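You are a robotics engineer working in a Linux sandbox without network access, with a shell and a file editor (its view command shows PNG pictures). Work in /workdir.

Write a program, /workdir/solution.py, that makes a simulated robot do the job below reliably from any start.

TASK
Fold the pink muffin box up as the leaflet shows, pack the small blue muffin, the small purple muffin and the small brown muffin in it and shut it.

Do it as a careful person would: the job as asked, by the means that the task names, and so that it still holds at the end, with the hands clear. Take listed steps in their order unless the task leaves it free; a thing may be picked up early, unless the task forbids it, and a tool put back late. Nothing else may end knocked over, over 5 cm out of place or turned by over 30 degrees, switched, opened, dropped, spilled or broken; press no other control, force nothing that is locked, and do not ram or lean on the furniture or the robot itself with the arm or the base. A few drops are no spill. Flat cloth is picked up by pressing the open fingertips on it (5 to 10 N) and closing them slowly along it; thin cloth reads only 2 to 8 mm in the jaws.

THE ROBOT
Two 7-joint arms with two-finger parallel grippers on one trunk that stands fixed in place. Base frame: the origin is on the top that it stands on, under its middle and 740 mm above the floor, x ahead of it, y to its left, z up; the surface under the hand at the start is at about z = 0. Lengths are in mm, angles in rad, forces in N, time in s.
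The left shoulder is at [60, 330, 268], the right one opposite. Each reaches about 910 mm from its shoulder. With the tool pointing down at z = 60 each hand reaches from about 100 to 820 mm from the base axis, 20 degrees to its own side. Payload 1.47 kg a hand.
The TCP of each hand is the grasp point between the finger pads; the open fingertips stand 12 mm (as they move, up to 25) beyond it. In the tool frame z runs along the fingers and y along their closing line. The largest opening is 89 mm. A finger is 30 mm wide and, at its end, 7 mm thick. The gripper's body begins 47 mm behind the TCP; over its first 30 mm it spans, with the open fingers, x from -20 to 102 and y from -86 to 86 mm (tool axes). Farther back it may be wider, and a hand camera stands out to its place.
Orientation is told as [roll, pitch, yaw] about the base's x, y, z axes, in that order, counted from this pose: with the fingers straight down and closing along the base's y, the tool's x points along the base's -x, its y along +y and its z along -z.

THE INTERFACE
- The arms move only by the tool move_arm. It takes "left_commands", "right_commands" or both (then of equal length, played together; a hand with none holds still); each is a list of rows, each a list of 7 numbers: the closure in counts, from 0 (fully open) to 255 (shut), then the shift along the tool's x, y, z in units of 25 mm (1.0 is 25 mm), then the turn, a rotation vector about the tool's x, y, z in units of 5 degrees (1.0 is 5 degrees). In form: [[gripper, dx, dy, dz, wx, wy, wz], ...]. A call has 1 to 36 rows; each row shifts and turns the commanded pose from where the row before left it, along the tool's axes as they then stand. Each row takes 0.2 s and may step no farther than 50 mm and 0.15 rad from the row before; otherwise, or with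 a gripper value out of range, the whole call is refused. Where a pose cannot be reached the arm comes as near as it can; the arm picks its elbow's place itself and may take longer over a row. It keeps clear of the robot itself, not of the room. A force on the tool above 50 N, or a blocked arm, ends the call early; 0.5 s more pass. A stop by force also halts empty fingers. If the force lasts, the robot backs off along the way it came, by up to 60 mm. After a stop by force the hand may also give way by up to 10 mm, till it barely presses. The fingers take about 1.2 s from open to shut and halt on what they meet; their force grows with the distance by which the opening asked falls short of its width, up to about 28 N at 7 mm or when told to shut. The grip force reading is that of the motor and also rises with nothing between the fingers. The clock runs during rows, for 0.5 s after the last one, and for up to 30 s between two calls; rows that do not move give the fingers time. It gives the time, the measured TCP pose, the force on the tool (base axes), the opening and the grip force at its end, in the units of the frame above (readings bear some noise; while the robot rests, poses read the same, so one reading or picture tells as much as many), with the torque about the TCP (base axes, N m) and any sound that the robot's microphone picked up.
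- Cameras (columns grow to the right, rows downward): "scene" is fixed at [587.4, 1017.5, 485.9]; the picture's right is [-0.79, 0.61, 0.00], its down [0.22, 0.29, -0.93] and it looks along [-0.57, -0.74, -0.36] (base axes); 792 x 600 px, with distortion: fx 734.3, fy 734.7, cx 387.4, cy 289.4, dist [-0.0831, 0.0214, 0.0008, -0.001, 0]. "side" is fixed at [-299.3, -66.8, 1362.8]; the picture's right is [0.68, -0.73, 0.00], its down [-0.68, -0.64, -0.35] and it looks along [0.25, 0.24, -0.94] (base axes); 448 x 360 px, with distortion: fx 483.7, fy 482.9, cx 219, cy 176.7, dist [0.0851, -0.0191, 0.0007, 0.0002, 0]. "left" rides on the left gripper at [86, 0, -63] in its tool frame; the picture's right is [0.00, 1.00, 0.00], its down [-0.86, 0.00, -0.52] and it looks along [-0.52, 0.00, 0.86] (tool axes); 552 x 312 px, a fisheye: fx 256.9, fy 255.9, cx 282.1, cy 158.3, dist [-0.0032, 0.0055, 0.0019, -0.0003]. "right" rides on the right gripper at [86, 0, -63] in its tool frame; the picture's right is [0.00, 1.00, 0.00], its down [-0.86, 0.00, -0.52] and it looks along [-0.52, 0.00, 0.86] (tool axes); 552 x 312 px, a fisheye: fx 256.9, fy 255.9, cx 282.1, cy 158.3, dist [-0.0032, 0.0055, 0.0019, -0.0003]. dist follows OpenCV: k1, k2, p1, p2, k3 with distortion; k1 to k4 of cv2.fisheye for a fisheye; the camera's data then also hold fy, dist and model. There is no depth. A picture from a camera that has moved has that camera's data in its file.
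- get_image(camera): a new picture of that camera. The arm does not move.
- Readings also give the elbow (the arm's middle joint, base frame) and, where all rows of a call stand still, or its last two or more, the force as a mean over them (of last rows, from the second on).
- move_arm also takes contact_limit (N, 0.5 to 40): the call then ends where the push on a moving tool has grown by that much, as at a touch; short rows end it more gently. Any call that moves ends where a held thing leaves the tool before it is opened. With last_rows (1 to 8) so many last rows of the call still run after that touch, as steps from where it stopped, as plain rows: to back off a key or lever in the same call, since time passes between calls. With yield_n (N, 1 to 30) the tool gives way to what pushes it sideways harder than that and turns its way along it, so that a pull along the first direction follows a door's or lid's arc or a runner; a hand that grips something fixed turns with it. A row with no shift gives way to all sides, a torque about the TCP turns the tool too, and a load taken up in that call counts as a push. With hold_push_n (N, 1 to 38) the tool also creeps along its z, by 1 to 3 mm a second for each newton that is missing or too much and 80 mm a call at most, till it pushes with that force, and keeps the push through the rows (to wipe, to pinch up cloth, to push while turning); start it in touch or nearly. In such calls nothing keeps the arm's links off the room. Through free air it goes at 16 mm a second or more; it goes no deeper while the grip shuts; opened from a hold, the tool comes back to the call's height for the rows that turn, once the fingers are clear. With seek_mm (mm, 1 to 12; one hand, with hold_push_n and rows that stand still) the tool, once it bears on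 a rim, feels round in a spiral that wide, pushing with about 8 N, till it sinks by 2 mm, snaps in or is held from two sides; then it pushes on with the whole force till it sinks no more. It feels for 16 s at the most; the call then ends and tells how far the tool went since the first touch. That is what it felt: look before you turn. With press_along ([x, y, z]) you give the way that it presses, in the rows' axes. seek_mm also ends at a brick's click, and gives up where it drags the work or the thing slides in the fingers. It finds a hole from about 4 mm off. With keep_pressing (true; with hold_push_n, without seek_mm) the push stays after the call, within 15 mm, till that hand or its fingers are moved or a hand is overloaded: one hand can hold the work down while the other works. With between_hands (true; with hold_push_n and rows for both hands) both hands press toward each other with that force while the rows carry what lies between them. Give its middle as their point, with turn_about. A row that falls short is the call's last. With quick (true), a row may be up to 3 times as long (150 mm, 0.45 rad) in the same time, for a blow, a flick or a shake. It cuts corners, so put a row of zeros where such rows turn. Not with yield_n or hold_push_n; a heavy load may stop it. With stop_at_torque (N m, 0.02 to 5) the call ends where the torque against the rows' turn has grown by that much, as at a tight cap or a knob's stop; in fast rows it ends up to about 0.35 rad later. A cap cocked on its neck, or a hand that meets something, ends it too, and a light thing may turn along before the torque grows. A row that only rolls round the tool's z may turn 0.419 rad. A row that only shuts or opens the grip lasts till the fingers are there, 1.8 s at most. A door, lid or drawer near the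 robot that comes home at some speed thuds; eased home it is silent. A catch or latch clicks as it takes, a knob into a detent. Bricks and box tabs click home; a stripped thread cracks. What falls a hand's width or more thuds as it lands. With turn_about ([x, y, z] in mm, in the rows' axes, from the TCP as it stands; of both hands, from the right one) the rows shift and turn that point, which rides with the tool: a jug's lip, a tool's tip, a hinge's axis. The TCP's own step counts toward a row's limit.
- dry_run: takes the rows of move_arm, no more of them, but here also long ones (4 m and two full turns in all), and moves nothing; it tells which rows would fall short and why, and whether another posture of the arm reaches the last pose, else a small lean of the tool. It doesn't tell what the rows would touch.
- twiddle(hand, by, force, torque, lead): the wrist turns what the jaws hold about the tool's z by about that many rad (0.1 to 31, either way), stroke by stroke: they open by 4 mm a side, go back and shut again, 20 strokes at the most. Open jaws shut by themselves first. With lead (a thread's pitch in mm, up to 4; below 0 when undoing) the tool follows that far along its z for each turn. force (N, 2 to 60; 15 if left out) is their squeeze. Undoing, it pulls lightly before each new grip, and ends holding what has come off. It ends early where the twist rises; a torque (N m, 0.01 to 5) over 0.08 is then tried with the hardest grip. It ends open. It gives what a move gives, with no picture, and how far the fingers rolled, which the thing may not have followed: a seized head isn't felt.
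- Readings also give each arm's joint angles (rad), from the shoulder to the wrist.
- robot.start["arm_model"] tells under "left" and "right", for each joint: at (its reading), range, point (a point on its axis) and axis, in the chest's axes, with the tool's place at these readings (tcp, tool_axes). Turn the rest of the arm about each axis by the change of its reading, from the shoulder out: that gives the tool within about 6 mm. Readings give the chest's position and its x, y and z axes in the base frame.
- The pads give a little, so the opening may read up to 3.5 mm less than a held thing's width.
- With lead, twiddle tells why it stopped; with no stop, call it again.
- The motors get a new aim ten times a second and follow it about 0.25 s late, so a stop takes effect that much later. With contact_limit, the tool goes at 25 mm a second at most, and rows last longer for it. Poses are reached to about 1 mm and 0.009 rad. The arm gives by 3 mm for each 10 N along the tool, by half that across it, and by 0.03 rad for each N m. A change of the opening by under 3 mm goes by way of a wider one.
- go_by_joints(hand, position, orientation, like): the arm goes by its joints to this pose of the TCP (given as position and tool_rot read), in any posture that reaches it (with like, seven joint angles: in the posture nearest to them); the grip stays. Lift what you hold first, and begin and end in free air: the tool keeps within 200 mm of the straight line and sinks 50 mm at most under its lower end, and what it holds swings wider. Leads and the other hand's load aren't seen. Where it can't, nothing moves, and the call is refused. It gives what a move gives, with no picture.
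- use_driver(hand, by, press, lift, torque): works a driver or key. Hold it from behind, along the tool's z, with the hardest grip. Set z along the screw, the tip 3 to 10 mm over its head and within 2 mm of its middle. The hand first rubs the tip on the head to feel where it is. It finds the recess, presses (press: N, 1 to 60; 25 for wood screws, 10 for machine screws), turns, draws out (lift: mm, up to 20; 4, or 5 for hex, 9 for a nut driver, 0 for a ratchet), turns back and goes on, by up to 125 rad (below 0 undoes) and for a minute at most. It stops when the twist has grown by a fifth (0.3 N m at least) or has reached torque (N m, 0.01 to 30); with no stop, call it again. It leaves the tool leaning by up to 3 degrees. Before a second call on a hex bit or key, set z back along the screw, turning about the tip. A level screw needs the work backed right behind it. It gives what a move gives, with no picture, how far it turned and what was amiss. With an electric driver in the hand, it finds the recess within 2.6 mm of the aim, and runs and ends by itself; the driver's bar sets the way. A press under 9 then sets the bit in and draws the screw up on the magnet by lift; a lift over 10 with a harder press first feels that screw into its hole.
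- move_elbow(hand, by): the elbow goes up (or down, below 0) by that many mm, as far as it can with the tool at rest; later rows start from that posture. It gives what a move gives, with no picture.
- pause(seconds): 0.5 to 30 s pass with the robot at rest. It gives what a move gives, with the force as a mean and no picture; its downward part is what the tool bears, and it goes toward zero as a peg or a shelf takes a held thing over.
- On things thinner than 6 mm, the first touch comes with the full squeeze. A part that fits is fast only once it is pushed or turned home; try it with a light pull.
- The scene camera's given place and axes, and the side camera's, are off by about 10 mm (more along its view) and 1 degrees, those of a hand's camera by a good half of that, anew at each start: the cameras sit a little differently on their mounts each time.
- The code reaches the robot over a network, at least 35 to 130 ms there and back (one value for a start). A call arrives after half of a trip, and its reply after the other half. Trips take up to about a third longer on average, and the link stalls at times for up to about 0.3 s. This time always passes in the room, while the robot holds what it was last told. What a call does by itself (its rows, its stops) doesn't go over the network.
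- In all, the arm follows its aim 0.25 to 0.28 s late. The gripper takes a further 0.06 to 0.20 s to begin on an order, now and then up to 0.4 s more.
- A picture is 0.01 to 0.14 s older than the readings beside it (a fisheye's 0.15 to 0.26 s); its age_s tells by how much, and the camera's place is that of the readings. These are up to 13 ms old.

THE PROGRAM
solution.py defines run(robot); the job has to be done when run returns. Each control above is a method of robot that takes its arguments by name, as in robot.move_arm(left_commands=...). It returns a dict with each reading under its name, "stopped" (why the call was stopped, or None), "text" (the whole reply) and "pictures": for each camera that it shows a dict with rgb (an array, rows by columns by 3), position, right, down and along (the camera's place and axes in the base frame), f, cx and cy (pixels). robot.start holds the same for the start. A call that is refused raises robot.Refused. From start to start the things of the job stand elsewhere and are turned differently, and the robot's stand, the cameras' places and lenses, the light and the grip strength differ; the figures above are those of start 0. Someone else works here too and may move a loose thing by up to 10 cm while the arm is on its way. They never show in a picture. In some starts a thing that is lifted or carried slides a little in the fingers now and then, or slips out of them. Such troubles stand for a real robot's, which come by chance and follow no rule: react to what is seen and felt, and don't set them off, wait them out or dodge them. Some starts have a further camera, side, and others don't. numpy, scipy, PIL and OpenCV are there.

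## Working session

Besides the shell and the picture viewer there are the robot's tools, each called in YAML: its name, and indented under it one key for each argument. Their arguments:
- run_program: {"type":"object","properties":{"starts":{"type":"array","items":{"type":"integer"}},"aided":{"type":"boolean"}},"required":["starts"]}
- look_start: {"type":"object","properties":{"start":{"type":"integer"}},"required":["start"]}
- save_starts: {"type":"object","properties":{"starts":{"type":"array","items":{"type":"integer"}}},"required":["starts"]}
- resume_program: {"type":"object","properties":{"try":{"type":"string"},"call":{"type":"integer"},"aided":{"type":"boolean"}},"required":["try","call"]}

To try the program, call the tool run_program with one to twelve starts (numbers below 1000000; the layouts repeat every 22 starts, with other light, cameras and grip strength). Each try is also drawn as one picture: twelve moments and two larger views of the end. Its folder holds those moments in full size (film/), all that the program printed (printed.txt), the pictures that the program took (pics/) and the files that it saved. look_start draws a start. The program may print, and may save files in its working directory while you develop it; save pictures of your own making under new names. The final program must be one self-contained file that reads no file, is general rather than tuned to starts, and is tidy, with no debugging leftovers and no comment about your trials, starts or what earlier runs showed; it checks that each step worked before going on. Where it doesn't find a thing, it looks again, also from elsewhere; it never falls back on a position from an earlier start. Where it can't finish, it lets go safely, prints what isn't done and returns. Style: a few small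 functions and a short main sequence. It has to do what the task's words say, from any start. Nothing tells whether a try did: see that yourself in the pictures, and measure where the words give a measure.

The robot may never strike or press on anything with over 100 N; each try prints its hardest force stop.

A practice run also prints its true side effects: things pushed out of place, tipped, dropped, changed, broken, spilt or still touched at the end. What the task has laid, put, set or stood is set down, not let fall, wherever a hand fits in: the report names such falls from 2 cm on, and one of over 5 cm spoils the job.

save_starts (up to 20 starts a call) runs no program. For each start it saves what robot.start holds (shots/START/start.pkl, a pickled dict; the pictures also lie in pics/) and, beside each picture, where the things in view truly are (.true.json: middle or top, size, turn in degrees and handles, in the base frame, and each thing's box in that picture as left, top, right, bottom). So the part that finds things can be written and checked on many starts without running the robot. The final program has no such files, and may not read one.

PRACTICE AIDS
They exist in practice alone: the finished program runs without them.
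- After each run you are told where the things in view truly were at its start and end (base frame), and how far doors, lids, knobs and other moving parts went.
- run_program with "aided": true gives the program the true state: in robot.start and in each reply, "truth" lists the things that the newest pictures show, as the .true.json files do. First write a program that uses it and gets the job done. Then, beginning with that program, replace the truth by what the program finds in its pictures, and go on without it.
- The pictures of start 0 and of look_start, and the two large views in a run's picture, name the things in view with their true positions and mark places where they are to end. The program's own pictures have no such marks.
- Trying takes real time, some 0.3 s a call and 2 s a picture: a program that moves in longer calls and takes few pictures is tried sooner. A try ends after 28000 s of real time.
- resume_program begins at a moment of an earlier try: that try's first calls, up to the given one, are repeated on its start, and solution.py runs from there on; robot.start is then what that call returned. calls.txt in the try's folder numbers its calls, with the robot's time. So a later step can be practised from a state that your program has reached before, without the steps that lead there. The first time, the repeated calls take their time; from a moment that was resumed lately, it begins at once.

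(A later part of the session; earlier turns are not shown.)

```bash
cd /workdir; cat sol/d_main.py; cat dev/hook.py dev/inject.py dev/mk dev/ed.py
```

```text
# ----------------------------------------------------------------- the job

EARS = {f"{side} {end} ear": 91 for side in SIDES for end in ("front", "back")}
FRONT = {"front wall": 89, "wall top": 89, "inner wall": 91, "far side": 90, "near side": 90}
SPRUNG = {"back wall": 50, "lid": 50}
SHUT = {"back wall": 88, "lid": 93, "flap": 86}


class Job:
    """The hands, and what they have seen and done so far."""

    def __init__(self, robot):
        self.left, self.right = Hand(robot, "left"), Hand(robot, "right")
        self.folded, self.muffins = dict.fromkeys(CREASES, 0), {}
        self.box = self.blank_home = self.work = self.leaflet_home = None

    def attempt(self, action, *arguments):
        """Whether the action ran to its end; if not, the hands get clear."""
        try:
            action(*arguments)
            return True
        except Trouble as trouble:
            print("Again:", trouble)
            self.right.let_go()
            self.left.let_go()
            return False

    # ---- looking

    def survey_muffins(self, *first):
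        """Look from above for the muffins whose places are not known."""
        for x, y, yaw in (*first, (240, 540, 180), (400, 430, 180), (150, 640, 250), (300, 620, 150)):
            if len(self.muffins) < 3:
                self.left.rise(290)
                self.left.swing_to(BASE.pose(x, y, 290, yaw))
                self.muffins = {**find_muffins(self.left.look()), **self.muffins}
        if len(self.muffins) < 3:
            raise Trouble("not all muffins are to be seen")

    def see_leaflet(self, hand, near):
        x, y, _ = near.origin
        guesses = [(foot, y + aside, near.yaw) for foot in (250, 330, 420, 505) for aside in (-130, 0, 130)]
        for place in ((420, 0.7 * y, 210) if x > 460 else (290, 0.7 * y, 300), (340, 0.7 * y, 300), (260, 0.4 * y, 300)):
            hand.fly(BASE.pose(*place, 0))
            if leaflet := find_leaflet(hand.look(), guesses):
                return leaflet
        raise Trouble("the leaflet is not to be seen")

    def see_blank(self, hand, x, y):
        pose = (BASE.pose(max(x + 85, 235), max(y - 60, -170), 215, 180) if hand is self.left
                else BASE.pose(max(x + 45, 235), y - 60, 205, 0, (30, 0)))
        for shift in ([0, 0, 0], [0, 60, 85], [60, 0, 85]):
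            hand.fly(shifted(pose, shift))
            if blank := find_blank(hand.look()):
                return blank
        raise Trouble("the blank is not to be seen")

    def park_right(self):
        right = self.right
        right.straighten()
        if right.aim[0] < 330:
            right.fly(BASE.pose(340, right.aim[1] - 50, 120, right.aim[3]))
        y = np.interp(self.work.origin[1], (-135, -10), (-435, -252))
        right.fly(BASE.pose(430, y, 105, np.clip(right.aim[3], -200, -135)))
        right.straighten()

    def look(self, *outcomes, v=-40):
        """Find the box as it was or with one of the outcomes. Only a view along it shows how the wings stand."""
        x, y, _ = self.box.point(0, v)
        over = BASE.pose(max(x + 85, 235), max(y, -170), 215, 180)
        poses = [over, self.box.pose(0, v - 10, 215, 270), shifted(over, 85 * UP)]
        guesses = [np.r_[self.box.state[:3], list({**self.folded, **outcome}.values())] for outcome in ({}, *outcomes)]
        self.park_right()
        fits = []
        for pose in poses[1:] if v < -150 else poses:
            self.left.fly(pose)
            view = self.left.look()
            state, share = fit_box([view], guesses)
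            fits.append((share, state, view))
            if share > 0.85:
                break
        share, state, view = max(fits, key=lambda fit: fit[0])
        if share < 0.55:
            raise Trouble("the box cannot be made out")
        self.box = Box(state)
        return view

    # ---- steps

    def find_things(self):
        self.right.rise(290)
        self.survey_muffins()
        self.work = Frame(335, np.clip(min(y for _, y in self.muffins.values()) - 420, -135, -10))
        for y in (self.right.aim[1], 100, -150):
            self.right.move(BASE.pose(280, y, 290, 0, (25, 0)), rest=2)
            view = self.right.look()
            self.leaflet_home = find_leaflet(view, [(x, y, 0) for x in (230, 330) for y in (-240, -80, 80, 240)])
            self.box = self.blank_home = find_blank(view)
            if self.leaflet_home and self.box:
                return
        raise Trouble("the blank or the leaflet is not to be seen")

    def hand_for(self, y):
        """The hand whose base lies farther from this place; the other one gets out of its way."""
        if y > -50:
            self.left.swing_to(BASE.pose(70, 720, 290, 270))
            self.left.straighten()
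            return self.right
        self.right.fly(BASE.pose(400, -540, 290, -45))
        self.left.swing_to(BASE.pose(320, 100, 290, 0))
        return self.left

    def move_leaflet_away(self):
        leaflet = self.leaflet_home
        hand = self.hand_for(leaflet.origin[1])
        for _ in range(3):
            if self.attempt(push_leaflet, hand, leaflet):
                leaflet = Frame(505, leaflet.origin[1])
            leaflet = self.see_leaflet(hand, leaflet)
            if min(leaflet.point(0, v)[0] for v in (-210, 210)) > 475:
                return hand
        raise Trouble("the leaflet does not make room")

    def make_room(self):
        """Push the leaflet away and draw the blank out to where both hands reach it."""
        hand = self.move_leaflet_away()
        place = self.box.origin[:2]
        for _ in range(10):
            self.box = self.see_blank(hand, *place)
            if np.linalg.norm(self.work.origin - self.box.origin) < 20:
                break
            self.attempt(drag_blank, hand, self.box, self.work)
            place = hand.pose[:2] - (20, 0)
        else:
            raise Trouble("the blank does not slide")
        if hand is self.right:
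            hand.fly(BASE.pose(400, -150, 130, -20))
            self.park_right()
            self.left.swing_to(BASE.pose(420, 100, 215, 180))

    def calibrate_camera(self):
        self.park_right()
        for _ in range(3):
            views = []
            for u, v, yaw in ((0, 130, 270), (-10, -45, 90), (85, -60, 180)):
                self.left.fly(self.box.pose(u, v, 215, yaw))
                views.append(self.left.look())
            self.box = find_blank(views[-1]) or self.box
            numbers, share = calibrate(views, self.box.state[:3])
            self.box = Box(np.r_[numbers[:3], FLAT])
            if share > 0.85:
                return
        raise Trouble("the pictures of the blank do not agree")

    def fold(self, action, result, *arguments, v=-40, slack=18, misses=()):
        """Repeat the action until the creases are seen to stand at the angles of the result."""
        for _ in range(4):
            self.attempt(action, self.left, self.right, self.box, *arguments)
            self.look(result, *misses, v=v)
            if all(self.box.angles[crease] > angle - slack for crease, angle in result.items()):
                self.folded.update(result)
                return
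        raise Trouble("these creases do not stay folded: " + ", ".join(result))

    def carry(self, x, y, v=-40):
        goal = Frame(x, y)
        for _ in range(4):
            if np.linalg.norm(goal.origin - self.box.origin) < 12 and abs(self.box.yaw) < 4:
                return
            if self.attempt(carry, self.left, self.box, goal):
                self.box = Box(np.r_[x, y, 0, self.box.state[3:]])
            self.look(v=v)
        raise Trouble("the box does not follow the hand")

    def fold_sides(self):
        for name in SIDES:
            self.fold(fold_side, {name + " side": 86, name + " front ear": -36, name + " back ear": -36}, name)
            if name == "far":
                self.carry(*self.work.origin[:2])

    def fold_ears(self):
        self.fold(fold_ears, EARS, v=-20, slack=30)

    def fold_front(self):
        halfway = [{"inner wall": 90}, {"front wall": 35, "inner wall": 90}, {"front wall": 60, "wall top": 30, "inner wall": 100}]
        self.fold(fold_front, FRONT, v=0, slack=12, misses=halfway)

    def fold_lid_flaps(self):
        y = min(228, min(y for _, y in self.muffins.values()) - 155)
        self.carry(335, y, v=-120)
        self.fold(fold_wing, {"far wing": 90}, "far", v=-185, slack=7)
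        self.carry(np.clip(200 + np.sqrt(max(235 ** 2 - (y + 120) ** 2, 0)), 335, 405), y, v=-120)
        self.fold(fold_wing, {"near wing": 90}, "near", v=-185, slack=7)
        self.fold(fold_flap, {"flap": 70}, v=-120, slack=15)

    def raise_back_wall(self):
        self.fold(raise_back_wall, {"back wall": 35}, v=40, slack=12)

    def pack_muffins(self):
        for _ in range(9):
            self.muffins.update(find_muffins(self.look(v=40)))
            self.survey_muffins((*self.box.point(0, 60)[:2], 270))
            inside = {colour: spot for colour, place in self.muffins.items()
                      if abs(spot := self.box.local(np.r_[place, 0])[:2]).max() < 70}
            if len(inside) == 3:
                return
            colour = min((colour for colour in self.muffins if colour not in inside or np.hypot(*inside[colour]) < 20),
                         key=lambda colour: np.linalg.norm(self.muffins[colour] - SHOULDERS["left"][:2]))
            inside.pop(colour, None)
            if self.attempt(pick_muffin, self.left, colour, self.muffins.pop(colour)):
                self.attempt(set_muffin, self.left, self.box, free_spots(inside.values()))
        raise Trouble("a muffin does not stay in the fingers")

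    def shut_lid(self):
        self.fold(shut_lid, SHUT, v=0, slack=9, misses=[SPRUNG])

    def put_leaflet_back(self):
        home = self.leaflet_home
        push_box(self.left, self.box, min(home.point(0, v)[0] for v in (-210, 210)) - 18, self.blank_home.origin[1])
        self.box = Box(np.r_[self.left.pose[:2] - (109, 0), self.box.state[2:]])
        self.look(SPRUNG, v=0)
        if self.box.angles["lid"] < 84:
            print("The lid has come open again.")
        hand = self.left if home.origin[1] > -50 else self.right
        if hand is self.right:
            self.left.fly(BASE.pose(330, 330, 300, 180))
        leaflet = Frame(505, home.origin[1])
        for _ in range(4):
            leaflet = self.see_leaflet(hand, leaflet)
            if np.linalg.norm(leaflet.point(96, 0) - home.point(96, 0)) < 30 and abs(leaflet.yaw - home.yaw) < 20:
                return
            if self.attempt(pull_leaflet, hand, leaflet, home):
                leaflet = home
        raise Trouble("the leaflet does not come back to its place")


def run(robot):
    job = Job(robot)
    steps = [job.find_things, job.make_room, job.calibrate_camera, job.fold_sides, job.fold_ears, job.fold_front,
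             job.fold_lid_flaps, job.raise_back_wall, job.pack_muffins, job.shut_lid, job.put_leaflet_back]
    try:
        while steps:
            steps[0]()
            steps.pop(0)
        print("The box is folded, packed and shut.")
    except (Trouble, robot.Refused) as trouble:
        print(f"Stopped: {trouble}. Not done:", ", ".join(step.__name__.replace("_", " ") for step in steps))
        for hand in (job.right, job.left):
            with suppress(Trouble, robot.Refused):
                hand.let_go()

# ================= dev instrumentation =================
import pickle, sys, os
np.set_printoptions(precision=1, suppress=True, linewidth=200)
Rot = Rotation; tipz = tip_reach; HANDS = ('left', 'right')
LOG = open('log.txt', 'w'); REC = open('rec.pkl', 'wb'); PICS = open('pics.pkl', 'wb')
def log(*a): print(*a, file=LOG, flush=True)
SHORT = {'back wall':'BW','front wall':'FW','inner wall':'IW','wall top':'WT','left back ear':'LBE','left front ear':'LFE','left side':'LS','right back ear':'RBE','right front ear':'RFE','right side':'RS','lid':'LID','lid flap':'FL','left lid wing':'LW','right lid wing':'RW'}
def truth(r): return {t['name'].replace('pink muffin box', 'B').strip(): t for t in r.get('truth', [])}
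def rpy2R(r): return Rot.from_euler('xyz', r).as_matrix() @ TOOL_DOWN
def R2rpy(R): return Rot.from_matrix(R @ TOOL_DOWN).as_euler('xyz')
class Spy:
    Refused = None
    def __init__(s, robot):
        s.r = robot; s.start = s.last = robot.start; s.n = 0; s.Refused = robot.Refused; s.seen = {}; s.T = truth(s.last); s.check = True; s.clicked = False
        m = robot.start.get('arm_model') or pickle.load(open('/workdir/shots/0/start.pkl', 'rb'))['arm_model']
        s.arms = {h: Arm(h, m[h]) for h in HANDS}
    def state(s, r):
        T = truth(r); s.T.update(T); b = T.get('B'); S = {}
        if b: S['B'] = '(%.0f,%.0f y%.1f%s)' % (*b['centre'][:2], b['yaw'] % 360 - 180, ' t%.0f' % b['tilt'] if b['tilt'] > 1 else '')
        for n, t in sorted(T.items()):
            if 'now' in t: S[SHORT.get(n[2:], n)] = '%.0f' % (t['now'] if abs(t['now']) > 1.5 else 0); s.seen.setdefault(SHORT.get(n[2:], n), '0')
            elif 'small' in n: S[n.split()[1][:2]] = '(%.0f,%.0f,%.0f%s)' % (*t['centre'], ' t%.0f' % t['tilt'] if t['tilt'] > 4 else '')
            elif 'leaflet' in n: S['leaf'] = '(%.0f,%.0f y%.0f%s)' % (*t['centre'][:2], t['yaw'], ' t%.0f' % t['tilt'] if t['tilt'] > 1 else '')
        out = ' '.join(k + v for k, v in S.items() if s.seen.get(k) != v); s.seen.update(S); return out
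    def tag(s):
        f = sys._getframe(2)
        while f and (f.f_code.co_name in ('play', 'move', 'feel', 'push', 'press', 'move_arm', 'get_image', 'done', 'move_both', 'picture', 'fly', 'look', 'attempt')): f = f.f_back
        return f.f_code.co_name
    def done(s, r, what):
        s.n += 1; s.last = r if 'left_position' in r else s.last
        pickle.dump((s.n, {k: v for k, v in r.items() if k != 'pictures'}), REC); REC.flush()
        st = (r.get('stopped') or '').replace('the force on the tool changed by as much as was asked', 'TOUCH').replace('stopped in ', '').split('; the comm')[0].replace(' (right hand)', '').replace(' (left hand)', '').replace('the held thing left the tool', 'LEFT')
        s.clicked |= 'click' in r.get('text', '')
        extra = ' '.join(l for l in r.get('text', '').split('\n') if 'sound' in l or 'short by' in l or 'hear' in l or 'leant' in l or 'click' in l or 'thud' in l)
        log(' '.join(('#%d %s %s %s | %s %s' % (s.n, s.tag(), what, st, s.state(r), extra)).split()))
        return r
    def move_arm(s, **kw):
        P = {}
        for h in HANDS:
            if kw.get(h + '_commands'):
                p, R = np.array(s.last[h + '_position']), rpy2R(s.last[h + '_tool_rot']); P[h] = []
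                for r in kw[h + '_commands']:
                    p = p + R @ (np.array(r[1:4]) * 25); R = R @ Rot.from_rotvec(np.radians(r[4:]) * 5).as_matrix(); P[h].append((p, R, WIDEST * (1 - r[0] / 255)))
        if s.check:
            g = path_gap(s, P)
            if g[0] < 20: log('  GAP %.0f' % g[0], g[1], g[2], 'row', g[3])
        r = s.r.move_arm(**kw); what = ''
        for h in P:
            q = read_pose(r, h, 0); F = np.array(r.get(h + '_mean force', r[h + '_wrist_force']))
            what += '%s%s w%.0f%s ' % (h[0].upper(), fingertips(q).round(1), q[6], ' F%s' % F.round().astype(int) if np.linalg.norm(F) > 1.7 else '')
        return s.done(r, what)
    def go_by_joints(s, **kw):
        h = kw['hand']; q = np.degrees(s.last[h + '_joint angles']).round()
        try: r = s.r.go_by_joints(**kw)
        except s.Refused as e: log('REFUSED', e); raise
        return s.done(r, 'joints %s %s -> %s' % (h, q, np.degrees(r[h + '_joint angles']).round()))
    def get_image(s, camera):
        r = s.done(s.r.get_image(camera=camera), 'pic ' + camera); p = dict(r['pictures'].get(camera, {}))
        if p:
            p['rgb'] = cv2.imencode('.png', np.ascontiguousarray(p['rgb']))[1]
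            pickle.dump(dict(n=s.n, camera=camera, tag=s.tag(), pic=p, T=dict(s.T), read={k: v for k, v in s.last.items() if k not in ('pictures', 'truth', 'arm_model')}), PICS); PICS.flush()
        return r
    def pause(s, seconds): return s.done(s.r.pause(seconds=seconds), 'pause')
_TN = {c: 'B ' + c.replace('far', 'left').replace('near', 'right').replace('wing', 'lid wing').replace('flap', 'lid flap') for c in CREASES}
_run, _fit, _print, _fl, _fm, _cal = run, fit_box, print, find_leaflet, find_muffins, calibrate
def print(*a, **k):
    if 'file' not in k: log('PRINT', *a); SPY.T and SPY.get_image('scene')
    _print(*a, **k)
def fit_box(views, guesses):
    st, q = _fit(views, guesses); T = SPY.T
    if 'B' in T:
        b = T['B']; tr = np.array([*b['centre'][:2], b['yaw'] % 360 - 180] + [T.get(_TN[c], {}).get('now', 0) for c in CREASES]); e = st - tr
        bad = {c: '%.0f/%.0f' % (a, t) for c, a, t in zip(CREASES, st[3:], tr[3:]) if abs(a - t) > 5}
        log('  SEE%s' % ('!' if abs(e[:2]).max() > 4 or abs(e[2]) > 1.5 or bad or q < 0.85 else ''), st[:3], 'err', e[:3], 'q%.2f' % q, bad or '')
    else: log('  SEE%s' % ('!' * int(q < 0.85)), st[:3], st[3:].round().astype(int), 'q%.2f' % q)
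    return st, q
def find_leaflet(view, guesses):
    f = _fl(view, guesses); log('  LEAF', f and np.r_[f.point(96, 0)[:2], f.yaw - 90]); return f
def find_muffins(view):
    f = _fm(view); log('  MUF', {c: (p - SPY.T.get('small %s muffin' % c, dict(centre=[0, 0]))['centre'][:2]) for c, p in f.items()}); return f
def calibrate(views, state):
    n, q = _cal(views, state); log('  CAL', n, 'q%.2f' % q); return n, q
def run(robot):
    global SPY
    SPY = Spy(robot); _run(SPY); log('END', SPY.last.get('clock'))
def rodr(a, t):
    K = np.array([[0, -a[2], a[1]], [a[2], 0, -a[0]], [-a[1], a[0], 0]]); return np.eye(3) + np.sin(t) * K + (1 - np.cos(t)) * K @ K
class Arm:
    def __init__(s, h, m):
        CH = np.array([0, 0, 267.8]); s.h = h
        s.at = np.array(m['at']); s.rng = np.array(m['range']); s.pt = np.array(m['point']) + CH
        s.ax = np.array(m['axis']); s.ax /= np.linalg.norm(s.ax, axis=1)[:, None]
        s.tcp = np.array(m['tcp']) + CH; s.R = Rot.from_matrix(np.array(m['tool_axes']).T).as_matrix()
    def fk(s, q):
        R = np.eye(3); t = np.zeros(3); P = []; A = []
        for i in range(7):
            P.append(R @ s.pt[i] + t); A.append(R @ s.ax[i])
            Q = rodr(s.ax[i], q[i] - s.at[i]); t = R @ (s.pt[i] - Q @ s.pt[i]) + t; R = R @ Q
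        return R @ s.tcp + t, R @ s.R, np.array(P), np.array(A)
    def ik(s, q, p, R, it=60, q0=None, k=0.0):
        q = np.array(q, float)
        for _ in range(it):
            pp, RR, P, A = s.fk(q)
            e = np.r_[(p - pp) / 300, Rot.from_matrix(R @ RR.T).as_rotvec()]
            J = np.vstack([np.cross(A, pp - P).T / 300, A.T])
            Ji = J.T @ np.linalg.inv(J @ J.T + 1e-5 * np.eye(6))
            d = Ji @ e
            if q0 is not None: d = d + k * (np.eye(7) - Ji @ J) @ (q0 - q)
            n = np.abs(d).max(); q += d * min(1, 0.15 / max(n, 1e-9))
            if n < 1e-4: break
        return q
    def posture(s, p, R):
        d = p - 150 * R[:, 2] - s.pt[0]; az = np.arctan2(d[1], d[0]); yaw = np.arctan2(-R[1, 0], -R[0, 0])
        sg = s.ax[0][2] > 0
        q7 = (np.pi + (az - yaw) * (1 if sg else -1) + np.pi) % (2 * np.pi) - np.pi
        q0 = np.array([az if sg else -az, 0, 0, 2.3, 0, 0.8, q7])
        return s.ik(q0, p, R, q0=q0, k=0.3)
from scipy.spatial.distance import cdist
def _box(x0,x1,y0,y1,z0,z1,s=16):
    g=[np.linspace(a,b,max(2,int(np.ceil((b-a)/s))+1)) for a,b in ((x0,x1),(y0,y1),(z0,z1))]
    P=np.stack(np.meshgrid(*g,indexing='ij'),-1); m=np.zeros(P.shape[:3],bool)
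    m[[0,-1]]=True; m[:,[0,-1]]=True; m[:,:,[0,-1]]=True
    return P[m]
_FIX=np.vstack([_box(-26,26,-51,51,-95,-47),_box(-35,35,-46,46,-150,-95),_box(-50,-30,-18,18,-115,-70),_box(73,110,-14,14,-104,-67),_box(35,75,-5,5,-125,-100),_box(-10,10,38,52,-175,-157)])
def cloud(p,R,w,P=None):
    "spheres (x,y,z,r) of a hand and, with the joints' points P, of its arm"
    F=[]; w=max(w,0)
    for s in (1,-1):
        F+=[_box(-15,15,w/2,w/2+7,tipz(w)-12,tipz(w))*[1,s,1],_box(-15,15,w/2,w/2+15,tipz(w)-50,tipz(w)-12)*[1,s,1],_box(-10,10,40,52+34*(w/89)**0.6,-95,-55)*[1,s,1]]
    H=np.vstack([_FIX]+F); S=[np.c_[H@R.T+p,np.zeros(len(H))]]
    S.append(np.array([[*(p+R[:,2]*z),40] for z in (-165,-190,-215,-245)]))
    if P is not None:
        side=normal(np.cross(UP,P[3]-P[1]) if abs(P[3]-P[1])[:2].max()>40 else np.cross(UP,P[5]-P[1]))*75
        for a,c,r in ((P[1]-side,P[1]+side,48),(P[5],p-R[:,2]*247,50),(P[3],P[5],58),(P[1],P[2],62),(P[1]*[1,1,0],P[1],55)):
            S.append(np.array([[*(a+(c-a)*t),r] for t in np.linspace(0,1,8)]))
    return np.vstack(S)
def gap(A,B):
    D=cdist(A[:,:3],B[:,:3])-A[:,3:]-B[:,3]
    i,j=np.unravel_index(D.argmin(),D.shape); return D[i,j],A[i],B[j]
def path_gap(b,poses):
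    q={h:np.array(b.last[h+'_joint angles']) for h in HANDS}; best=(1e9,); n=max(map(len,poses.values())); C={}
    for i in sorted({*range(0,n,2),n-1}):
        for h in HANDS:
            if h in poses:
                p,R,w=poses[h][i]; q[h]=b.arms[h].ik(q[h],p,R,it=12)
            elif h in C: continue
            else: p,R,w=np.array(b.last[h+'_position']),rpy2R(b.last[h+'_tool_rot']),b.last[h+'_grip_width']
            C[h]=cloud(p,R,w,b.arms[h].fk(q[h])[2])
        g=gap(C['left'],C['right'])
        if g[0]<best[0]: best=(*g,i)
    return best
# fault injection for testing the recoveries
_N = {'lid': 0, 'set': 0}
_lower, _set = lower_lid, set_muffin
def lower_lid(right, *poses, limit=12):
    _N['lid'] += 1
    if _N['lid'] == 3: raise Trouble('INJECTED lid')
    _lower(right, *poses, limit=limit)
def set_muffin(left, box, spots):
    _N['set'] += 1
    if _N['set'] == 2:
        u, v, yaw = spots[0]; goal = box.pose(u, v, 88, yaw, (0, 0), MUFFIN_GRIP)
        part = left.aim.copy(); k = (int(abs(left.robot.start['right_position'][1]) * 10) % 3) * 0.25
        part[:2] += k * (goal[:2] - part[:2]); log('INJECT drop at', k)
        left.move(part); left.move(shifted(part, 0, opening=62), rest=2); left.move(part, rest=3)
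    _set(left, box, spots)
#!/bin/bash
# dev/mk -> instrumented build; dev/mk final -> the plain program
cd /workdir; if [ "$1" = final ]; then cat sol/*.py > solution.py; else cat sol/*.py dev/hook.py > solution.py; fi; python3 -m py_compile solution.py; python3 -m pyflakes solution.py 2>/dev/null | head
import re
def sub(path, a, b):
    s=open(path).read(); assert a in s, (path, a[:60]); open(path,'w').write(s.replace(a,b,1))
def body(path, name, new):
    s=open(path).read(); m=re.search(r'^def %s\(.*?(?=^def |^# ---|^class |\Z)'%name, s, re.S|re.M); open(path,'w').write(s[:m.start()]+new.strip('\n')+'\n\n\n'+s[m.end():])
A='/workdir/sol/a_motion.py'; B='/workdir/sol/b_vision.py'; C='/workdir/sol/c_fold.py'; D='/workdir/sol/d_main.py'; P='/workdir/dev/pre.py'; H='/workdir/dev/hook.py'; F='/workdir/dev/f1.py'
```

```bash
cd /workdir; cat sol/b_vision.py
```

```text
# ------------------------------------------------------------------ vision

SIDES = {"far": 1, "near": -1}


def across(*half):
    """The outline of a panel that lies on the blank's middle line, from its half."""
    return [(-half[0][0], half[0][1]), *half, *[(-u, v) for u, v in half[:0:-1]]]


def beside(name):
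    """The panels on the side that is far from the robot or near to it."""
    ear = [(78, 78), (126, 78), (126, 118), (117, 137), (78, 137)]
    outlines = {"side": ("floor", [(76.5, -78), (76.5, 78), (127.5, 78), (127.5, -78)]),
                "front ear": (name + " side", ear),
                "back ear": (name + " side", [(u, -v) for u, v in ear]),
                "wing": ("lid", [(72, -139), (72, -280), (115.5, -264), (115.5, -192), (110, -172), (94, -150)])}
    return {f"{name} {part}": (parent, [(SIDES[name] * u, v) for u, v in outline])
            for part, (parent, outline) in outlines.items()}


# Each panel with the one that it hangs on and its outline on the flat blank; the first edge is its crease.
PANELS = {
    "floor": (None, across((76.5, -81.5), (76.5, 81.5))),
    "front wall": ("floor", across((76.5, 81.5), (76.5, 132.5))),
    "wall top": ("front wall", across((74, 132.5), (74, 139.5))),
    "inner wall": ("wall top", across((73, 139.5), (70, 189))),
    "back wall": ("floor", across((76.5, -81.5), (76.5, -132.5))),
    "lid": ("back wall", across((72, -132.5), (72, -285.5))),
    "flap": ("lid", across((68, -285.5), (56, -329))),
    **beside("far"), **beside("near")}
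CREASES = list(PANELS)[1:]
FLAT = np.zeros(len(CREASES))


class Box(Frame):
    """The box's frame with the angle of each crease."""

    def __init__(self, state):
        super().__init__(*state[:3])
        self.state, self.angles = state, dict(zip(CREASES, state[3:]))


def edge_points(corners, spacing=6):
    """Points all round an outline."""
    corners = np.array(corners, float)
    return np.vstack([np.linspace(a, b, int(np.linalg.norm(b - a) / spacing) + 1, endpoint=False)
                      for a, b in zip(corners, np.roll(corners, -1, 0))])


FACES = {name: edge_points([(u, v, 1.5) for u, v in outline]) for name, (_, outline) in PANELS.items()}
HINGES = {name: normal((face[1] - face[0]) * (np.cross(face.mean(0) - face[0], UP) @ (face[1] - face[0])))
          for name, face in FACES.items()}


def box_faces(state, eye):
    """The outline of the face that each panel turns to the eye; state is x, y, yaw and the angle of each crease."""
    placed = {"floor": (turned(0, 0, state[2]), np.r_[state[:2], 0])}
    for name, angle in zip(CREASES, state[3:]):
        fold, hinge = turned(*angle * HINGES[name]), FACES[name][0]
        axes, origin = placed[PANELS[name][0]]
        placed[name] = axes @ fold, origin + axes @ (hinge - fold @ hinge)
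    return [FACES[name] @ axes.T + origin + 1.5 * axes[:, 2] * np.tanh((eye - origin) @ axes[:, 2] / 20)
            for name, (axes, origin) in placed.items()]


def leaflet_face(place, margin=0):
    """The lower part of the leaflet's sloping board; place is the middle of its foot and its yaw."""
    foot, top = -margin, 100
    return [edge_points([Frame(*place).point(0.5 * s, side * (210 + margin), 0.866 * s)
                         for s, side in ((foot, -1), (foot, 1), (top, 1), (top, -1))], 20)]


def morph(mask, operation, size):
    kernel = cv2.getStructuringElement(cv2.MORPH_ELLIPSE, (size, size))
    return cv2.morphologyEx(mask.astype(np.uint8), operation, kernel) > 0


def depth_in(mask):
    return cv2.distanceTransform(mask.astype(np.uint8), cv2.DIST_L2, cv2.DIST_MASK_PRECISE)


def sample(image, pixels):
    return map_coordinates(image.astype(np.float32), pixels.T[::-1], order=1)


class View:
    """A hand camera's picture, sorted by colour. mount corrects the camera's place by a shift and a turn."""

    def __init__(self, picture, mount):
        self.picture, self.mount, self.eye = picture, mount, np.array(picture["position"])
        self.axes = np.array([picture[axis] for axis in ("right", "down", "along")])
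        light = cv2.GaussianBlur(picture["rgb"].astype(np.float32), (0, 0), 0.8)
        red, green, blue = np.log(light + 4).transpose(2, 0, 1)
        magenta, warmth, brightness = red + blue - 2 * green, red - blue, light.max(2)
        pink = (0.09 < magenta) & (magenta < 0.7) & (abs(warmth - 0.3) < 0.35) & (brightness > 15)
        warmth -= np.median(warmth[pink]) if pink.sum() > 500 else 0.3
        self.pink = morph(morph(pink, cv2.MORPH_OPEN, 3), cv2.MORPH_CLOSE, 5)
        self.wood = morph((brightness > 30) & (magenta < 0.09) & (warmth > 0.02), cv2.MORPH_OPEN, 3) & ~self.pink
        self.white = (brightness > 45) & (warmth > -0.4) & ~self.pink & ~self.wood
        table = (abs(red - green - 0.17) < 0.17) & (abs(blue - green + 0.42) < 0.18) & (brightness > 45)
        redder, bluer = (hue - np.median(hue[table]) for hue in (red - green, blue - green))
        self.muffins = {"blue": (redder < -0.22) & (bluer - redder > 0.8) & (brightness > 35),
                        "purple": (redder > -0.05) & (bluer > 0.66),
                        "brown": (redder > 0.16) & (bluer < 0.16)}

    def project(self, points):
        lens = self.picture
        x, y, z = ((points - self.eye) @ (turned(*self.mount[3:]) @ self.axes).T + self.mount[:3]).T
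        radius = np.hypot(x, y) + 1e-9
        angle = np.arctan2(radius, z)
        scale = angle * np.polyval([*lens["dist"][::-1], 1], np.minimum(angle, 1.4) ** 2) / radius
        return np.c_[lens["cx"] + lens["f"] * scale * x, lens["cy"] + lens["fy"] * scale * y]

    def draw(self, faces):
        mask = np.zeros(self.pink.shape, np.uint8)
        pixels = np.round(16 * self.project(np.vstack(faces))).astype(np.int32)
        for outline in np.split(pixels, np.cumsum([len(face) for face in faces])[:-1]):
            cv2.fillPoly(mask, [outline], 1, shift=4)
        return mask > 0

    def patches(self, mask, z):
        """The patches of a mask as they would lie on the table at this height: middle, area and width of each."""
        x, y = np.meshgrid(np.arange(-100, 620, 2), np.arange(-600, 800, 2))
        laid = sample(mask, self.project(np.c_[x.ravel(), y.ravel(), np.full(x.size, z)])).reshape(x.shape) > 0.5
        laid = morph(morph(laid, cv2.MORPH_CLOSE, 3), cv2.MORPH_OPEN, 5).astype(np.uint8)
        for outline in cv2.findContours(laid, cv2.RETR_EXTERNAL, cv2.CHAIN_APPROX_NONE)[0]:
            moments = cv2.moments(outline)
            middle = 2 * np.array([moments["m10"], moments["m01"]]) / max(moments["m00"], 1) + [x[0, 0], y[0, 0]]
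            yield middle, 4 * moments["m00"], 4 * cv2.minEnclosingCircle(outline)[1]


def climb(score, state, steps, rounds):
    """Search along each number of the state in turn, with ever finer steps."""
    best = score(state)
    for halving in range(rounds):
        moves, better = np.diag(steps)[np.nonzero(steps)] / 2 ** halving, True
        while better:
            better = False
            for move in (*moves, *-moves):
                while (trial := score(state + move)) > best:
                    state, best, better = state + move, trial, True
    return state


def outline_misfit(view, state):
    """A function of the state: how far the box's outline lies from the pink one, where that meets the table."""
    faces = box_faces(state, view.eye)
    pixels = view.project(np.vstack(faces))
    hidden = morph(~view.pink & ~view.wood, cv2.MORPH_OPEN, 5)
    hidden[[0, -1]] = hidden[:, [0, -1]] = True
    inside = depth_in(morph(view.draw(faces), cv2.MORPH_CLOSE, 7))
    used = (sample(inside, pixels) < 1.5) & (sample(depth_in(~hidden), pixels) > 5)
    distance = cv2.GaussianBlur(depth_in(~view.pink) - depth_in(view.pink), (0, 0), 1)
    return lambda tried: sample(distance, view.project(np.vstack(box_faces(tried, view.eye))[used]))


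def refine(views, numbers, spread, state_of):
    """Nudge the numbers until the outline fits. Returns them and the share of the outline that does."""
    def misses_at(tried):
        return np.concatenate([misfit(state_of(tried)) for misfit in misfits])

    expected = numbers
    for scale in (6, 4, 3, 2, 1.5, 1.5, 1, 1):
        misfits = [outline_misfit(view, state_of(numbers)) for view in views]
        misses = misses_at(numbers)
        slopes = np.array([(misses_at(numbers + nudge) - misses) / 0.1 for nudge in 0.1 * np.eye(len(numbers))])
        weighted = slopes * 0.3 / (1 + (misses / scale) ** 2)
        pull = weighted @ misses + (numbers - expected) / spread ** 2
        numbers = numbers - np.linalg.solve(weighted @ slopes.T + np.diag(1 / spread ** 2), pull)
    return numbers, np.sum(abs(misses_at(numbers)) < 2.5) / max(len(misses), 100)


def calibrate(views, place):
    """Correct the camera's mount, which the views share, from pictures of the flat blank."""
    def state_of(numbers):
        views[0].mount[:] = numbers[3:]
        return np.r_[numbers[:3], FLAT]

    return refine(views, np.r_[place, np.zeros(6)], np.array([50, 50, 20, 4, 4, 6, 0.6, 0.6, 0.6]), state_of)


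def fit_box(views, guesses):
    """The state that best explains the pictures, searched from each guess, and how well it does."""
    def search(guess):
        def score(state):
            covered = sum(worth[view.draw(box_faces(state, view.eye))].sum() for view, worth in zip(views, worths))
            bends = abs(state - guess)[3:]
            return covered - 5 * bends.sum() - 50 * np.count_nonzero(bends) - (state[2] - guess[2]) ** 2

        state = climb(score, guess, np.r_[32, 32, 8, FLAT], 4)
        state = climb(score, state, np.r_[8, 8, 2, FLAT + 40], 3)
        return score(state), state

    worths = [view.pink.astype(np.int8) - view.wood for view in views]
    state = max(map(search, guesses), key=lambda found: found[0])[1]
    return refine(views, state, np.r_[20, 20, 10, FLAT + 2], lambda numbers: numbers)


def find_blank(view):
    """The flat blank, which is the largest pink patch, or None."""
    middle, area, _ = max(view.patches(view.pink, 0), key=lambda patch: patch[1], default=(0, 0, 0))
    if area < 30000:
        return None
    state, share = fit_box([view], [np.r_[middle + (0, 55), 0, FLAT]])
    return Box(np.r_[state[:3], FLAT]) if share > 0.4 else None


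def find_leaflet(view, guesses):
    """The place of the white board, which has the table or the blank round it, or None."""
    def score(place):
        board = view.draw(leaflet_face(place))
        border = view.draw(leaflet_face(place, 35)) & ~board
        if min(board.sum(), border.sum()) < 3000:
            return -1
        return ground[border].mean() - ground[board].mean()

    _, labels, stats, _ = cv2.connectedComponentsWithStats(view.pink.astype(np.uint8))
    ground = view.wood | view.pink & (stats[:, cv2.CC_STAT_AREA] > 4000)[labels]
    place = max((climb(score, np.array(guess, float), [32, 32, 8], 5) for guess in guesses), key=score)
    if score(place) > 0.7 and view.white[view.draw(leaflet_face(place))].mean() > 0.4:
        return Frame(*place)
    return None


def find_muffins(view):
    """The place of each muffin in sight: a round patch of its colour and size."""
    found = {}
    for colour, mask in view.muffins.items():
        flaws = [(abs(np.log(max(area, 1) / 2100)) + 2 * abs(np.log(width / 55)), *middle)
                 for middle, area, width in view.patches(mask, 29)]
        if flaws and min(flaws)[0] < 1.1:
            found[colour] = np.array(min(flaws)[1:])
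    return found
```

```bash
cd /workdir; ls runs | tail -30; cat dev/lid2.py; grep -n "shut_lid\|lower_lid\|bring_lid\|sweep_lid\|PRINT" runs/058_start74/log.txt | tail -70 | cut -c1-220
```

```text
056_start41
056_start46
056_start47
056_start50
056_start51
056_start52
056_start53
057_start51
058_start66
058_start67
058_start68
058_start69
058_start70
058_start71
058_start73
058_start74
058_start78
058_start79
059_start1000
059_start1001
059_start1002
059_start1003
059_start1004
059_start1005
059_start1006
059_start1007
059_start1008
059_start1009
059_start1019
059_start1020
import sys,glob,re,numpy as np
for d in sorted(x for p in sys.argv[1:] for x in glob.glob('/workdir/runs/'+p+'*')):
    L=open(d+'/log.txt').read().split('\n'); S={'BW':0,'LID':0,'FL':0}; out=[]; B=0; on=0
    for l in L:
        m=re.search(r'B\((\S+),(\S+) y',l)
        if m: B=float(m[2])
        for a,v in re.findall(r' (BW|LID|FL)(-?\d+)',l): S[a]=int(v)
        if not l.startswith('#'): continue
        w=l.split()[1]
        if w in('shut_lid','lower','lower_lid') and S['LID']>62:
            m=re.search(r'([LR])\[ *(\S+) +(\S+) +(\S+?) *\] w\d+( F\[.*?\])?',l)
            if not m: continue
            F=np.linalg.norm([float(x) for x in m[5][3:-1].split()]) if m[5] else 0
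            out.append('%s%.0f,%.0f F%.0f %d/%d'%(m[1],float(m[3])-B,float(m[4]),F,S['LID'],S['FL']))
    print(d[16:17]+d[23:],' | '.join(out[3:12]))
219:PRINT Again: the inner wall did not go down
404:#377 sweep_lid R[381.8 -39.4 166. ] w0 | LID13 FL68
405:#378 sweep_lid R[ 385.6 -202.7 113.7] w0 | LID0
479:#437 shut_lid L[383.5 139. 112.2] w56 |
480:#438 shut_lid L[386.3 117.6 30.8] w56 | B(385,21 y0.0) bl(412,42,20) br(386,-9,20) pu(349,42,20)
483:#441 sweep_lid R[383.2 -7.3 153.5] w0 | B(384,21 y0.0) FW90 LID29 FL68 br(385,-9,20)
485:#443 shut_lid R[385. -47.1 67.9] w85 | BW90 LID55
487:#445 shut_lid L[382.6 160.1 70.5] w56 | FW89
488:#446 shut_lid L[384.8 123.9 63.2] w56 | LID65 FL74
489:#447 shut_lid L[383.3 105.9 58.9] w56 F[ 1 2 -1] | LID64 FL95
491:#449 shut_lid L[385. 108. 59.8] w56 F[0 2 0] | B(386,22 y0.0) LID74 FL96 br(387,-8,20)
493:#451 shut_lid L[385.6 114.1 61.6] w56 row 3: LEFT | br(387,-8,20) pu(350,44,20)
494:#452 shut_lid L[384.9 147.4 105.3] w56 |
496:#454 shut_lid R[387.8 -23.4 56.9] w87 F[-2 -1 10] | br(387,-8,19)
497:#455 shut_lid R[387.9 -23.4 56.9] w87 F[-2 -1 11] |
498:#456 shut_lid R[387.5 -24. 56.9] w86 F[-2 -1 3] row 3: LEFT | B(386,26 y0.0) bl(413,49,20) br(387,-4,20) pu(350,48,20)
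499:#457 shut_lid R[387.5 -30.6 54.8] w87 F[0 1 9] | br(387,-4,19)
507:#464 shut_lid L[380.9 139.5 109.8] w56 |
508:#465 shut_lid L[384. 119.1 31.7] w56 | B(384,23 y0.0) bl(412,45,20) br(385,-8,20) pu(349,44,20)
511:#468 sweep_lid R[385. -6.1 151.9] w0 F[ 0 -1 2] | B(385,23 y0.0) FW90 LID57 WT87 br(386,-7,20) pu(349,45,20)
513:PRINT Again: the lid catches on the box
525:#480 shut_lid L[383.9 135.8 110.9] w56 |
526:#481 shut_lid L[385.8 119.4 30.4] w56 | B(386,23 y0.0) FW90 bl(413,45,20) br(387,-7,20) pu(350,45,20)
529:#484 sweep_lid R[387. -4.3 156.5] w0 F[ 1 -2 2] | FW90 LID57 br(387,-7,20)
531:PRINT Again: the lid catches on the box
543:#496 shut_lid L[388.3 136. 113.6] w56 |
544:#497 shut_lid L[387.6 116.6 29. ] w56 | B(387,20 y0.0) FW90 bl(414,43,20) br(388,-10,20) pu(351,42,20)
547:#500 sweep_lid R[389.5 -8.4 156.9] w0 F[ 0 -2 3] | B(387,21 y0.0) LID57 bl(414,44,20) br(389,-9,20) pu(351,43,20)
549:PRINT Again: the lid catches on the box
561:PRINT Stopped: these creases do not stay folded: back wall, lid, flap. Not done: shut lid, put leaflet back
```

```bash
cd /workdir; grep -n "shut_lid\|lower_lid\|bring_lid\|PRINT" runs/059_start1004/log.txt | tail -50 | cut -c1-220; echo; grep -n -B8 -A12 "PRINT" runs/059_start1019/log.txt | head -90 | cut -c1-200
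```

```text
421:PRINT Again: no muffin is between the fingers
475:#431 shut_lid L[331.1 338.6 113.9] w56 |
476:#432 shut_lid L[332.6 325.1 28.8] w56 |
480:#436 lower_lid R[332.6 230.8 117.4] w0 | LID53 FL66
481:#437 bring_lid_over R[333.6 154.1 65.9] w86 | BW90 bl(363,251,20) br(334,199,20) pu(298,249,20)
482:#438 lower_lid R[332.7 175.6 61.1] w85 F[ 0 -2 1] | FW90 IW93 LID62 WT86
483:#439 shut_lid L[329.9 363.7 72.5] w56 | B(333,230 y1.0) FW89 bl(363,252,20) br(334,200,20) pu(298,250,20)
484:#440 shut_lid L[331.4 325.7 62.9] w56 F[ 0 2 -1] | LID60 FL80 pu(299,250,20)
485:#441 shut_lid L[332.4 306.7 58.6] w56 F[ 1 2 -1] | B(334,230 y0.0) LID59 FL99 bl(364,252,20) br(335,201,20) pu(300,251,20)
486:PRINT Again: INJECTED lid
498:#452 shut_lid L[331. 344.2 112.6] w56 | BW46
499:#453 shut_lid L[331.7 327. 28.9] w56 | B(334,231 y1.0) FW90 bl(364,252,20) br(335,200,20) pu(300,251,20)
500:#454 bring_lid_over R[341.4 1. 150.9] w0 | B(334,230 y1.0) pu(299,250,20)
501:#455 bring_lid_over R[335.5 106.4 26.8] w0 | B(334,231 y1.0) BW56 FW89 LID34
502:#456 bring_lid_over R[335.3 140.7 50.6] w0 F[ 1 -2 -1] | B(334,228 y1.0 t5) BW88 FW90 bl(364,251,25 t5) br(335,200,30 t5) pu(299,249,25 t5)
503:#457 lower_lid R[336.1 160.2 55.3] w61 F[ 1 -4 0] | B(335,227 y1.0 t13) BW90 LBE91 RBE91 RFE91 bl(364,252,33 t13) br(336,202,44 t13) pu(300,250,33 t13)
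504:#458 lower_lid R[341.4 165.2 61.1] w83 F[ 0 -9 4] row 8: TOUCH | B(338,234 y2.0 t18) BW91 LBE110 LFE91 LS89 RBE110 bl(368,261,37 t18) br(340,211,53 t18) pu(303,258,38 t18)
505:PRINT Again: the lid catches on the box
517:#469 shut_lid L[336.4 345.8 110.7] w56 |
518:#470 shut_lid L[337.7 333.5 30.3] w56 | BW46
519:#471 bring_lid_over R[332.8 3.8 153.1] w0 |
520:#472 bring_lid_over R[338.4 108.3 24.2] w0 F[ 1 -1 -1] | BW55 LID33
521:#473 bring_lid_over R[338. 146.9 50.6] w0 | B(336,234 y0.0 t5) BW88 FW90 LID34 RBE90 bl(367,282,23 t5) br(334,240,27 t5) pu(301,282,23 t5)
522:#474 lower_lid R[337.8 163. 55.9] w61 F[ 1 -4 0] | B(335,233 y0.0 t13) BW90 IW94 LBE92 RBE92 bl(367,282,27 t13) br(334,241,36 t13) pu(301,282,27 t13)
523:#475 lower_lid R[342.3 169.9 61.3] w83 F[-1 -8 3] row 9: TOUCH | B(339,240 y1.0 t18) BW91 LBE111 LFE91 RBE111 RFE91 bl(370,290,30 t18) br(337,250,43 t18) pu(304,289,30 t18)
524:PRINT Again: the lid catches on the box
535:#485 shut_lid L[336.4 357.6 111.5] w56 |
536:#486 shut_lid L[335.5 339.6 31.9] w56 | BW46
537:#487 bring_lid_over R[334.6 16.1 149.5] w0 |
538:#488 bring_lid_over R[331.8 116.6 32.1] w0 | BW56 LID34
539:#489 bring_lid_over R[331.9 152.9 54.5] w0 | B(334,241 y-1.0 t3) BW86 RBE90 bl(366,288,22) br(332,247,24) pu(300,288,22)
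540:#490 lower_lid R[333.9 172.4 59.6] w61 F[ 0 -4 1] | B(335,239 y0.0 t10) BW90 LID39 RBE91 RFE91 bl(367,288,26 t10) br(333,247,34 t10) pu(300,288,26 t10)
541:#491 lower_lid R[333.4 192.5 61. ] w85 | B(334,243 y-1.0) LID64 FL66 RBE90 RFE90 bl(367,288,20) br(333,246,20) pu(300,288,20)
542:#492 shut_lid L[334.7 381.1 72.4] w56 | LID63 br(333,247,20) pu(300,289,20)
543:#493 shut_lid L[336.4 342. 63.7] w56 | LID62 FL77
544:#494 shut_lid L[335.8 323.6 58.6] w56 F[ 0 2 -2] | B(334,243 y0.0) LID61 FL96 bl(367,289,20)
545:#495 lower_lid R[334.1 193.5 54.7] w86 F[-1 -1 4] | B(334,244 y-1.0) LID75 FL109
546:#496 shut_lid L[335.8 327.4 58.8] w56 | B(334,243 y-1.0) BW89 LID77 FL99
547:#497 lower_lid R[334.3 192.4 51.4] w86 F[ 1 -1 2] | B(334,243 y0.0) BW87 FW89 LID82 FL93
548:#498 shut_lid L[335.4 367.7 106.1] w56 | B(334,246 y-1.0) BW88 LBE90 LID83 FL94 bl(367,292,20) br(333,250,20) pu(300,292,20)
549:#499 lower_lid R[333.7 193.9 49. ] w85 F[ 0 -1 3] | B(334,247 y-1.0) BW89 LID85 FL93
550:#500 shut_lid R[333.7 195.8 51.8] w87 F[-1 1 7] | BW87 LBE89 LID87 FL91 RBE89 bl(367,291,20)
551:#501 shut_lid R[333.7 195.8 51.7] w87 F[-1 1 7] |
552:#502 shut_lid R[334. 187. 50.3] w84 | B(334,245 y-1.0) bl(367,289,20) br(333,248,20) pu(300,290,20)
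580:PRINT The box is folded, packed and shut.

127-#116 back_off R[ 183.9 -144.9 3.4] w0 | RS17
128-#117 seat R[ 197.4 -144.4 2.8] w0 row 13: TOUCH |
129-#118 seat R[ 197.8 -144.4 3.1] w0 F[-6 -1 1] |
130-#119 swing R[ 210.3 -143.8 26.1] w0 F[-6 0 0] | RS46
131-#120 lift_panel R[ 233.9 -144.3 35.6] w0 F[-3 0 -2] | RS74
132-#121 fold_panel R[ 192.4 -145.7 39.7] w0 | RS35
133-#122 fold_panel R[ 193.5 -144.5 24.5] w0 |
134-#123 fold_panel R[ 293.2 -141.8 22.1] w0 F[-2 -1 7] row 23: the force on the tool passed its limit at 58 N (the readings are from after the stop) | B(341,-137 y1.0) RBE-32 RFE-32 RS147
135:PRINT Again: the right hand was stopped in row 23 (right hand): the force on the tool passed its limit at 58 N (the readings are from after the stop); the commanded pose is now the measured one
136-#124 print pic scene | RFE-31
137-  GAP 19 [ 328.2 -107.6  114.6    0. ] [ 312.7 -116.3  107.9    0. ] row 0
138-#125 let_go R[ 293.1 -141.8 22.1] w0 F[-3 -1 7] | RBE-30 RFE-30
139-  GAP 18 [ 328.4 -107.7  114.6    0. ] [ 312.4 -116.4  118.     0. ] row 0
140-#126 rise R[ 292.4 -143.4 126.9] w0 F[0 1 2] | B(345,-138 y1.0) RBE-14 RFE-15 RS79
141-#127 let_go L[341.6 -91.7 8.3] w0 F[ 1 -1 2] |
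142-  GAP 18 [ 326.  -106.4  214.     0. ] [ 312.4 -117.9  212.3    0. ] row 4
143-#128 rise L[339.5 -88.2 128.9] w0 | RFE-14
144-  GAP 2 [ 351.8 -108.   235.4    0. ] [ 353.5 -108.1  235.6    0. ] row 2
145-#129 park_right R[ 338.8 -193.5 121.1] w0 F[-1 -1 -2] |
146-  GAP 5 [ 370.1 -137.7  234.1    0. ] [ 368.1 -142.3  233.3    0. ] row 0
147-#130 park_right R[ 427.9 -437.4 107.3] w0 |
--
183-#165 back_off R[ 191.7 -149.3 4.2] w0 |
184-#166 lift_panel R[ 193.5 -149. 2. ] w0 |
185-#167 lift_panel R[ 193.1 -149. 1.1] w0 |
186-#168 seat R[ 194.8 -149.4 0. ] w0 row 3: TOUCH |
187-#169 seat R[ 197.3 -148.8 1. ] w0 |
188-#170 seat R[ 196. -148.3 0.2] w0 |
189-#171 seat R[ 217.3 -148.3 1. ] w0 |
190-#172 back_off R[ 192.1 -149.1 3.3] w0 |
191:PRINT Again: a panel did not come up with the finger
192-#173 print pic scene |
193-#174 let_go R[ 192.2 -149.2 3.3] w0 |
194-#175 rise R[ 193.3 -149.1 130. ] w0 |
195-#176 let_go L[350.6 -92.2 7.5] w0 F[-1 2 28] |
196-#177 rise L[344.8 -85.7 114.3] w0 | B(343,-137 y2.0)
197-#178 go_by_joints joints right [ 30. -53. 24. 167. 21. 65. 35.] -> [ 52. -50. 2. 168. 1. 61. 51.] |
198-  GAP 11 [ 366.7 -137.   192.5    0. ] [ 364.6 -147.3  191.6    0. ] row 2
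199-#179 park_right R[ 339.7 -201.8 119.2] w0 |
200-#180 park_right R[ 431.2 -435.7 108.1] w0 |
201-#181 go_by_joints joints right [ 28. -11. -44. 142. -10. 46. -10.] -> [-14. -8. -2. 143. 0. 45. -17.] |
202-#182 fold L[ 428.9 -171.7 212.4] w0 |
203-#183 fold pic left |
--
227-#206 lift_panel R[ 191.4 -147. 0.8] w0 |
228-#207 lift_panel R[ 192.7 -147.2 0.1] w0 |
229-#208 seat R[ 216.3 -147.6 1. ] w0 |
230-#209 back_off R[ 192.6 -147.9 2.7] w0 |
231-#210 lift_panel R[ 191.3 -147.4 1. ] w0 |
232-#211 lift_panel R[ 192.8 -146.8 1. ] w0 |
233-#212 seat R[ 215.3 -146.5 1.4] w0 |
234-#213 back_off R[ 190.9 -146.6 4.4] w0 |
235:PRINT Again: a panel did not come up with the finger
236-#214 print pic scene |
237-#215 let_go R[ 191. -146.7 4.4] w0 |
238-#216 rise R[ 191.1 -145.7 130.4] w0 |
239-#217 let_go L[348.2 -89.9 7.4] w0 F[-2 1 28] |
240-#218 rise L[340.6 -83.6 114.3] w0 | B(342,-136 y2.0)
241-#219 go_by_joints joints right [ 31. -53. 24. 167. 21. 64. 35.] -> [ 53. -50. 1. 168. 1. 61. 52.] |
242-  GAP 10 [ 362.8 -134.7  191.9    0. ] [ 364.4 -144.5  191.6    0. ] row 2
243-#220 park_right R[ 341.2 -197.1 117.7] w0 |
244-#221 park_right R[ 426.6 -432.1 107.4] w0 |
245-#222 go_by_joints joints right [ 28. -12. -44. 144. -12. 46. -8.] -> [ -8. -9. -8. 144. -2. 45. -16.] |
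246-#223 fold L[ 427.1 -170.2 212.6] w0 F[2 0 1] |
247-#224 fold pic left |
--
276-#252 seat R[ 210.6 -145.2 -0.2] w0 row 9: TOUCH |
277-#253 seat R[ 214.2 -143.8 3.4] w0 |
278-#254 seat R[ 212.6 -145. -0.2] w0 |
279-#255 seat R[ 216.1 -144.9 0. ] w0 |
280-#256 back_off R[ 190.2 -146. 4.3] w0 |
281-#257 lift_panel R[ 190.4 -146. 0.4] w0 |
282-#258 lift_panel R[ 191.4 -146.3 0.4] w0 |
283-#259 seat R[ 200.5 -145.7 -0.1] w0 row 10: the force on the tool passed its limit at 50 N (the readings are from after the stop) |
284:PRINT Again: the right hand was stopped in row 10 (right hand): the force on the tool passed its limit at 50 N (the readings are from after the stop); the commanded pose is now the measured one
285-#260 print pic scene |
286-#261 let_go R[ 200.4 -145.8 -0.1] w0 |
287-#262 rise R[ 200.5 -145.8 129.5] w0 |
288-#263 let_go L[346.7 -87.9 8.2] w0 F[1 0 2] |
289-#264 rise L[345.1 -85.4 130. ] w0 |
290-#265 go_by_joints joints right [ 28. -51. 26. 166. 22. 64. 32.] -> [ 52. -47. 0. 167. 0. 60. 50.] |
291-  GAP 10 [ 366.5 -135.3  208.4    0. ] [ 364.2 -144.5  207.6    0. ] row 2
292-#266 park_right R[ 338.4 -196.6 119.9] w0 |
293-#267 park_right R[ 432.9 -431.1 106.3] w0 |
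294-#268 go_by_joints joints right [ 29. -11. -44. 143. -10. 45. -9.] -> [-14. -8. -2. 143. -0. 45. -17.] |
295-#269 fold L[ 427.7 -170.8 213.5] w0 |
296-#270 fold pic left |
297-  SEE! [ 341.  -137.6    2. ] err [-2.  -1.6 -0. ] q0.93 {'near side': '12/79', 'near front ear': '1/-14', 'near back ear': '1/-14'}
298:PRINT Stopped: these creases do not stay folded: near side, near front ear, near back ear. Not done: fold sides, fold ears, fold front, fold lid flaps, raise back wall, pack muffins, shut lid, put
299-#271 print pic scene |
```

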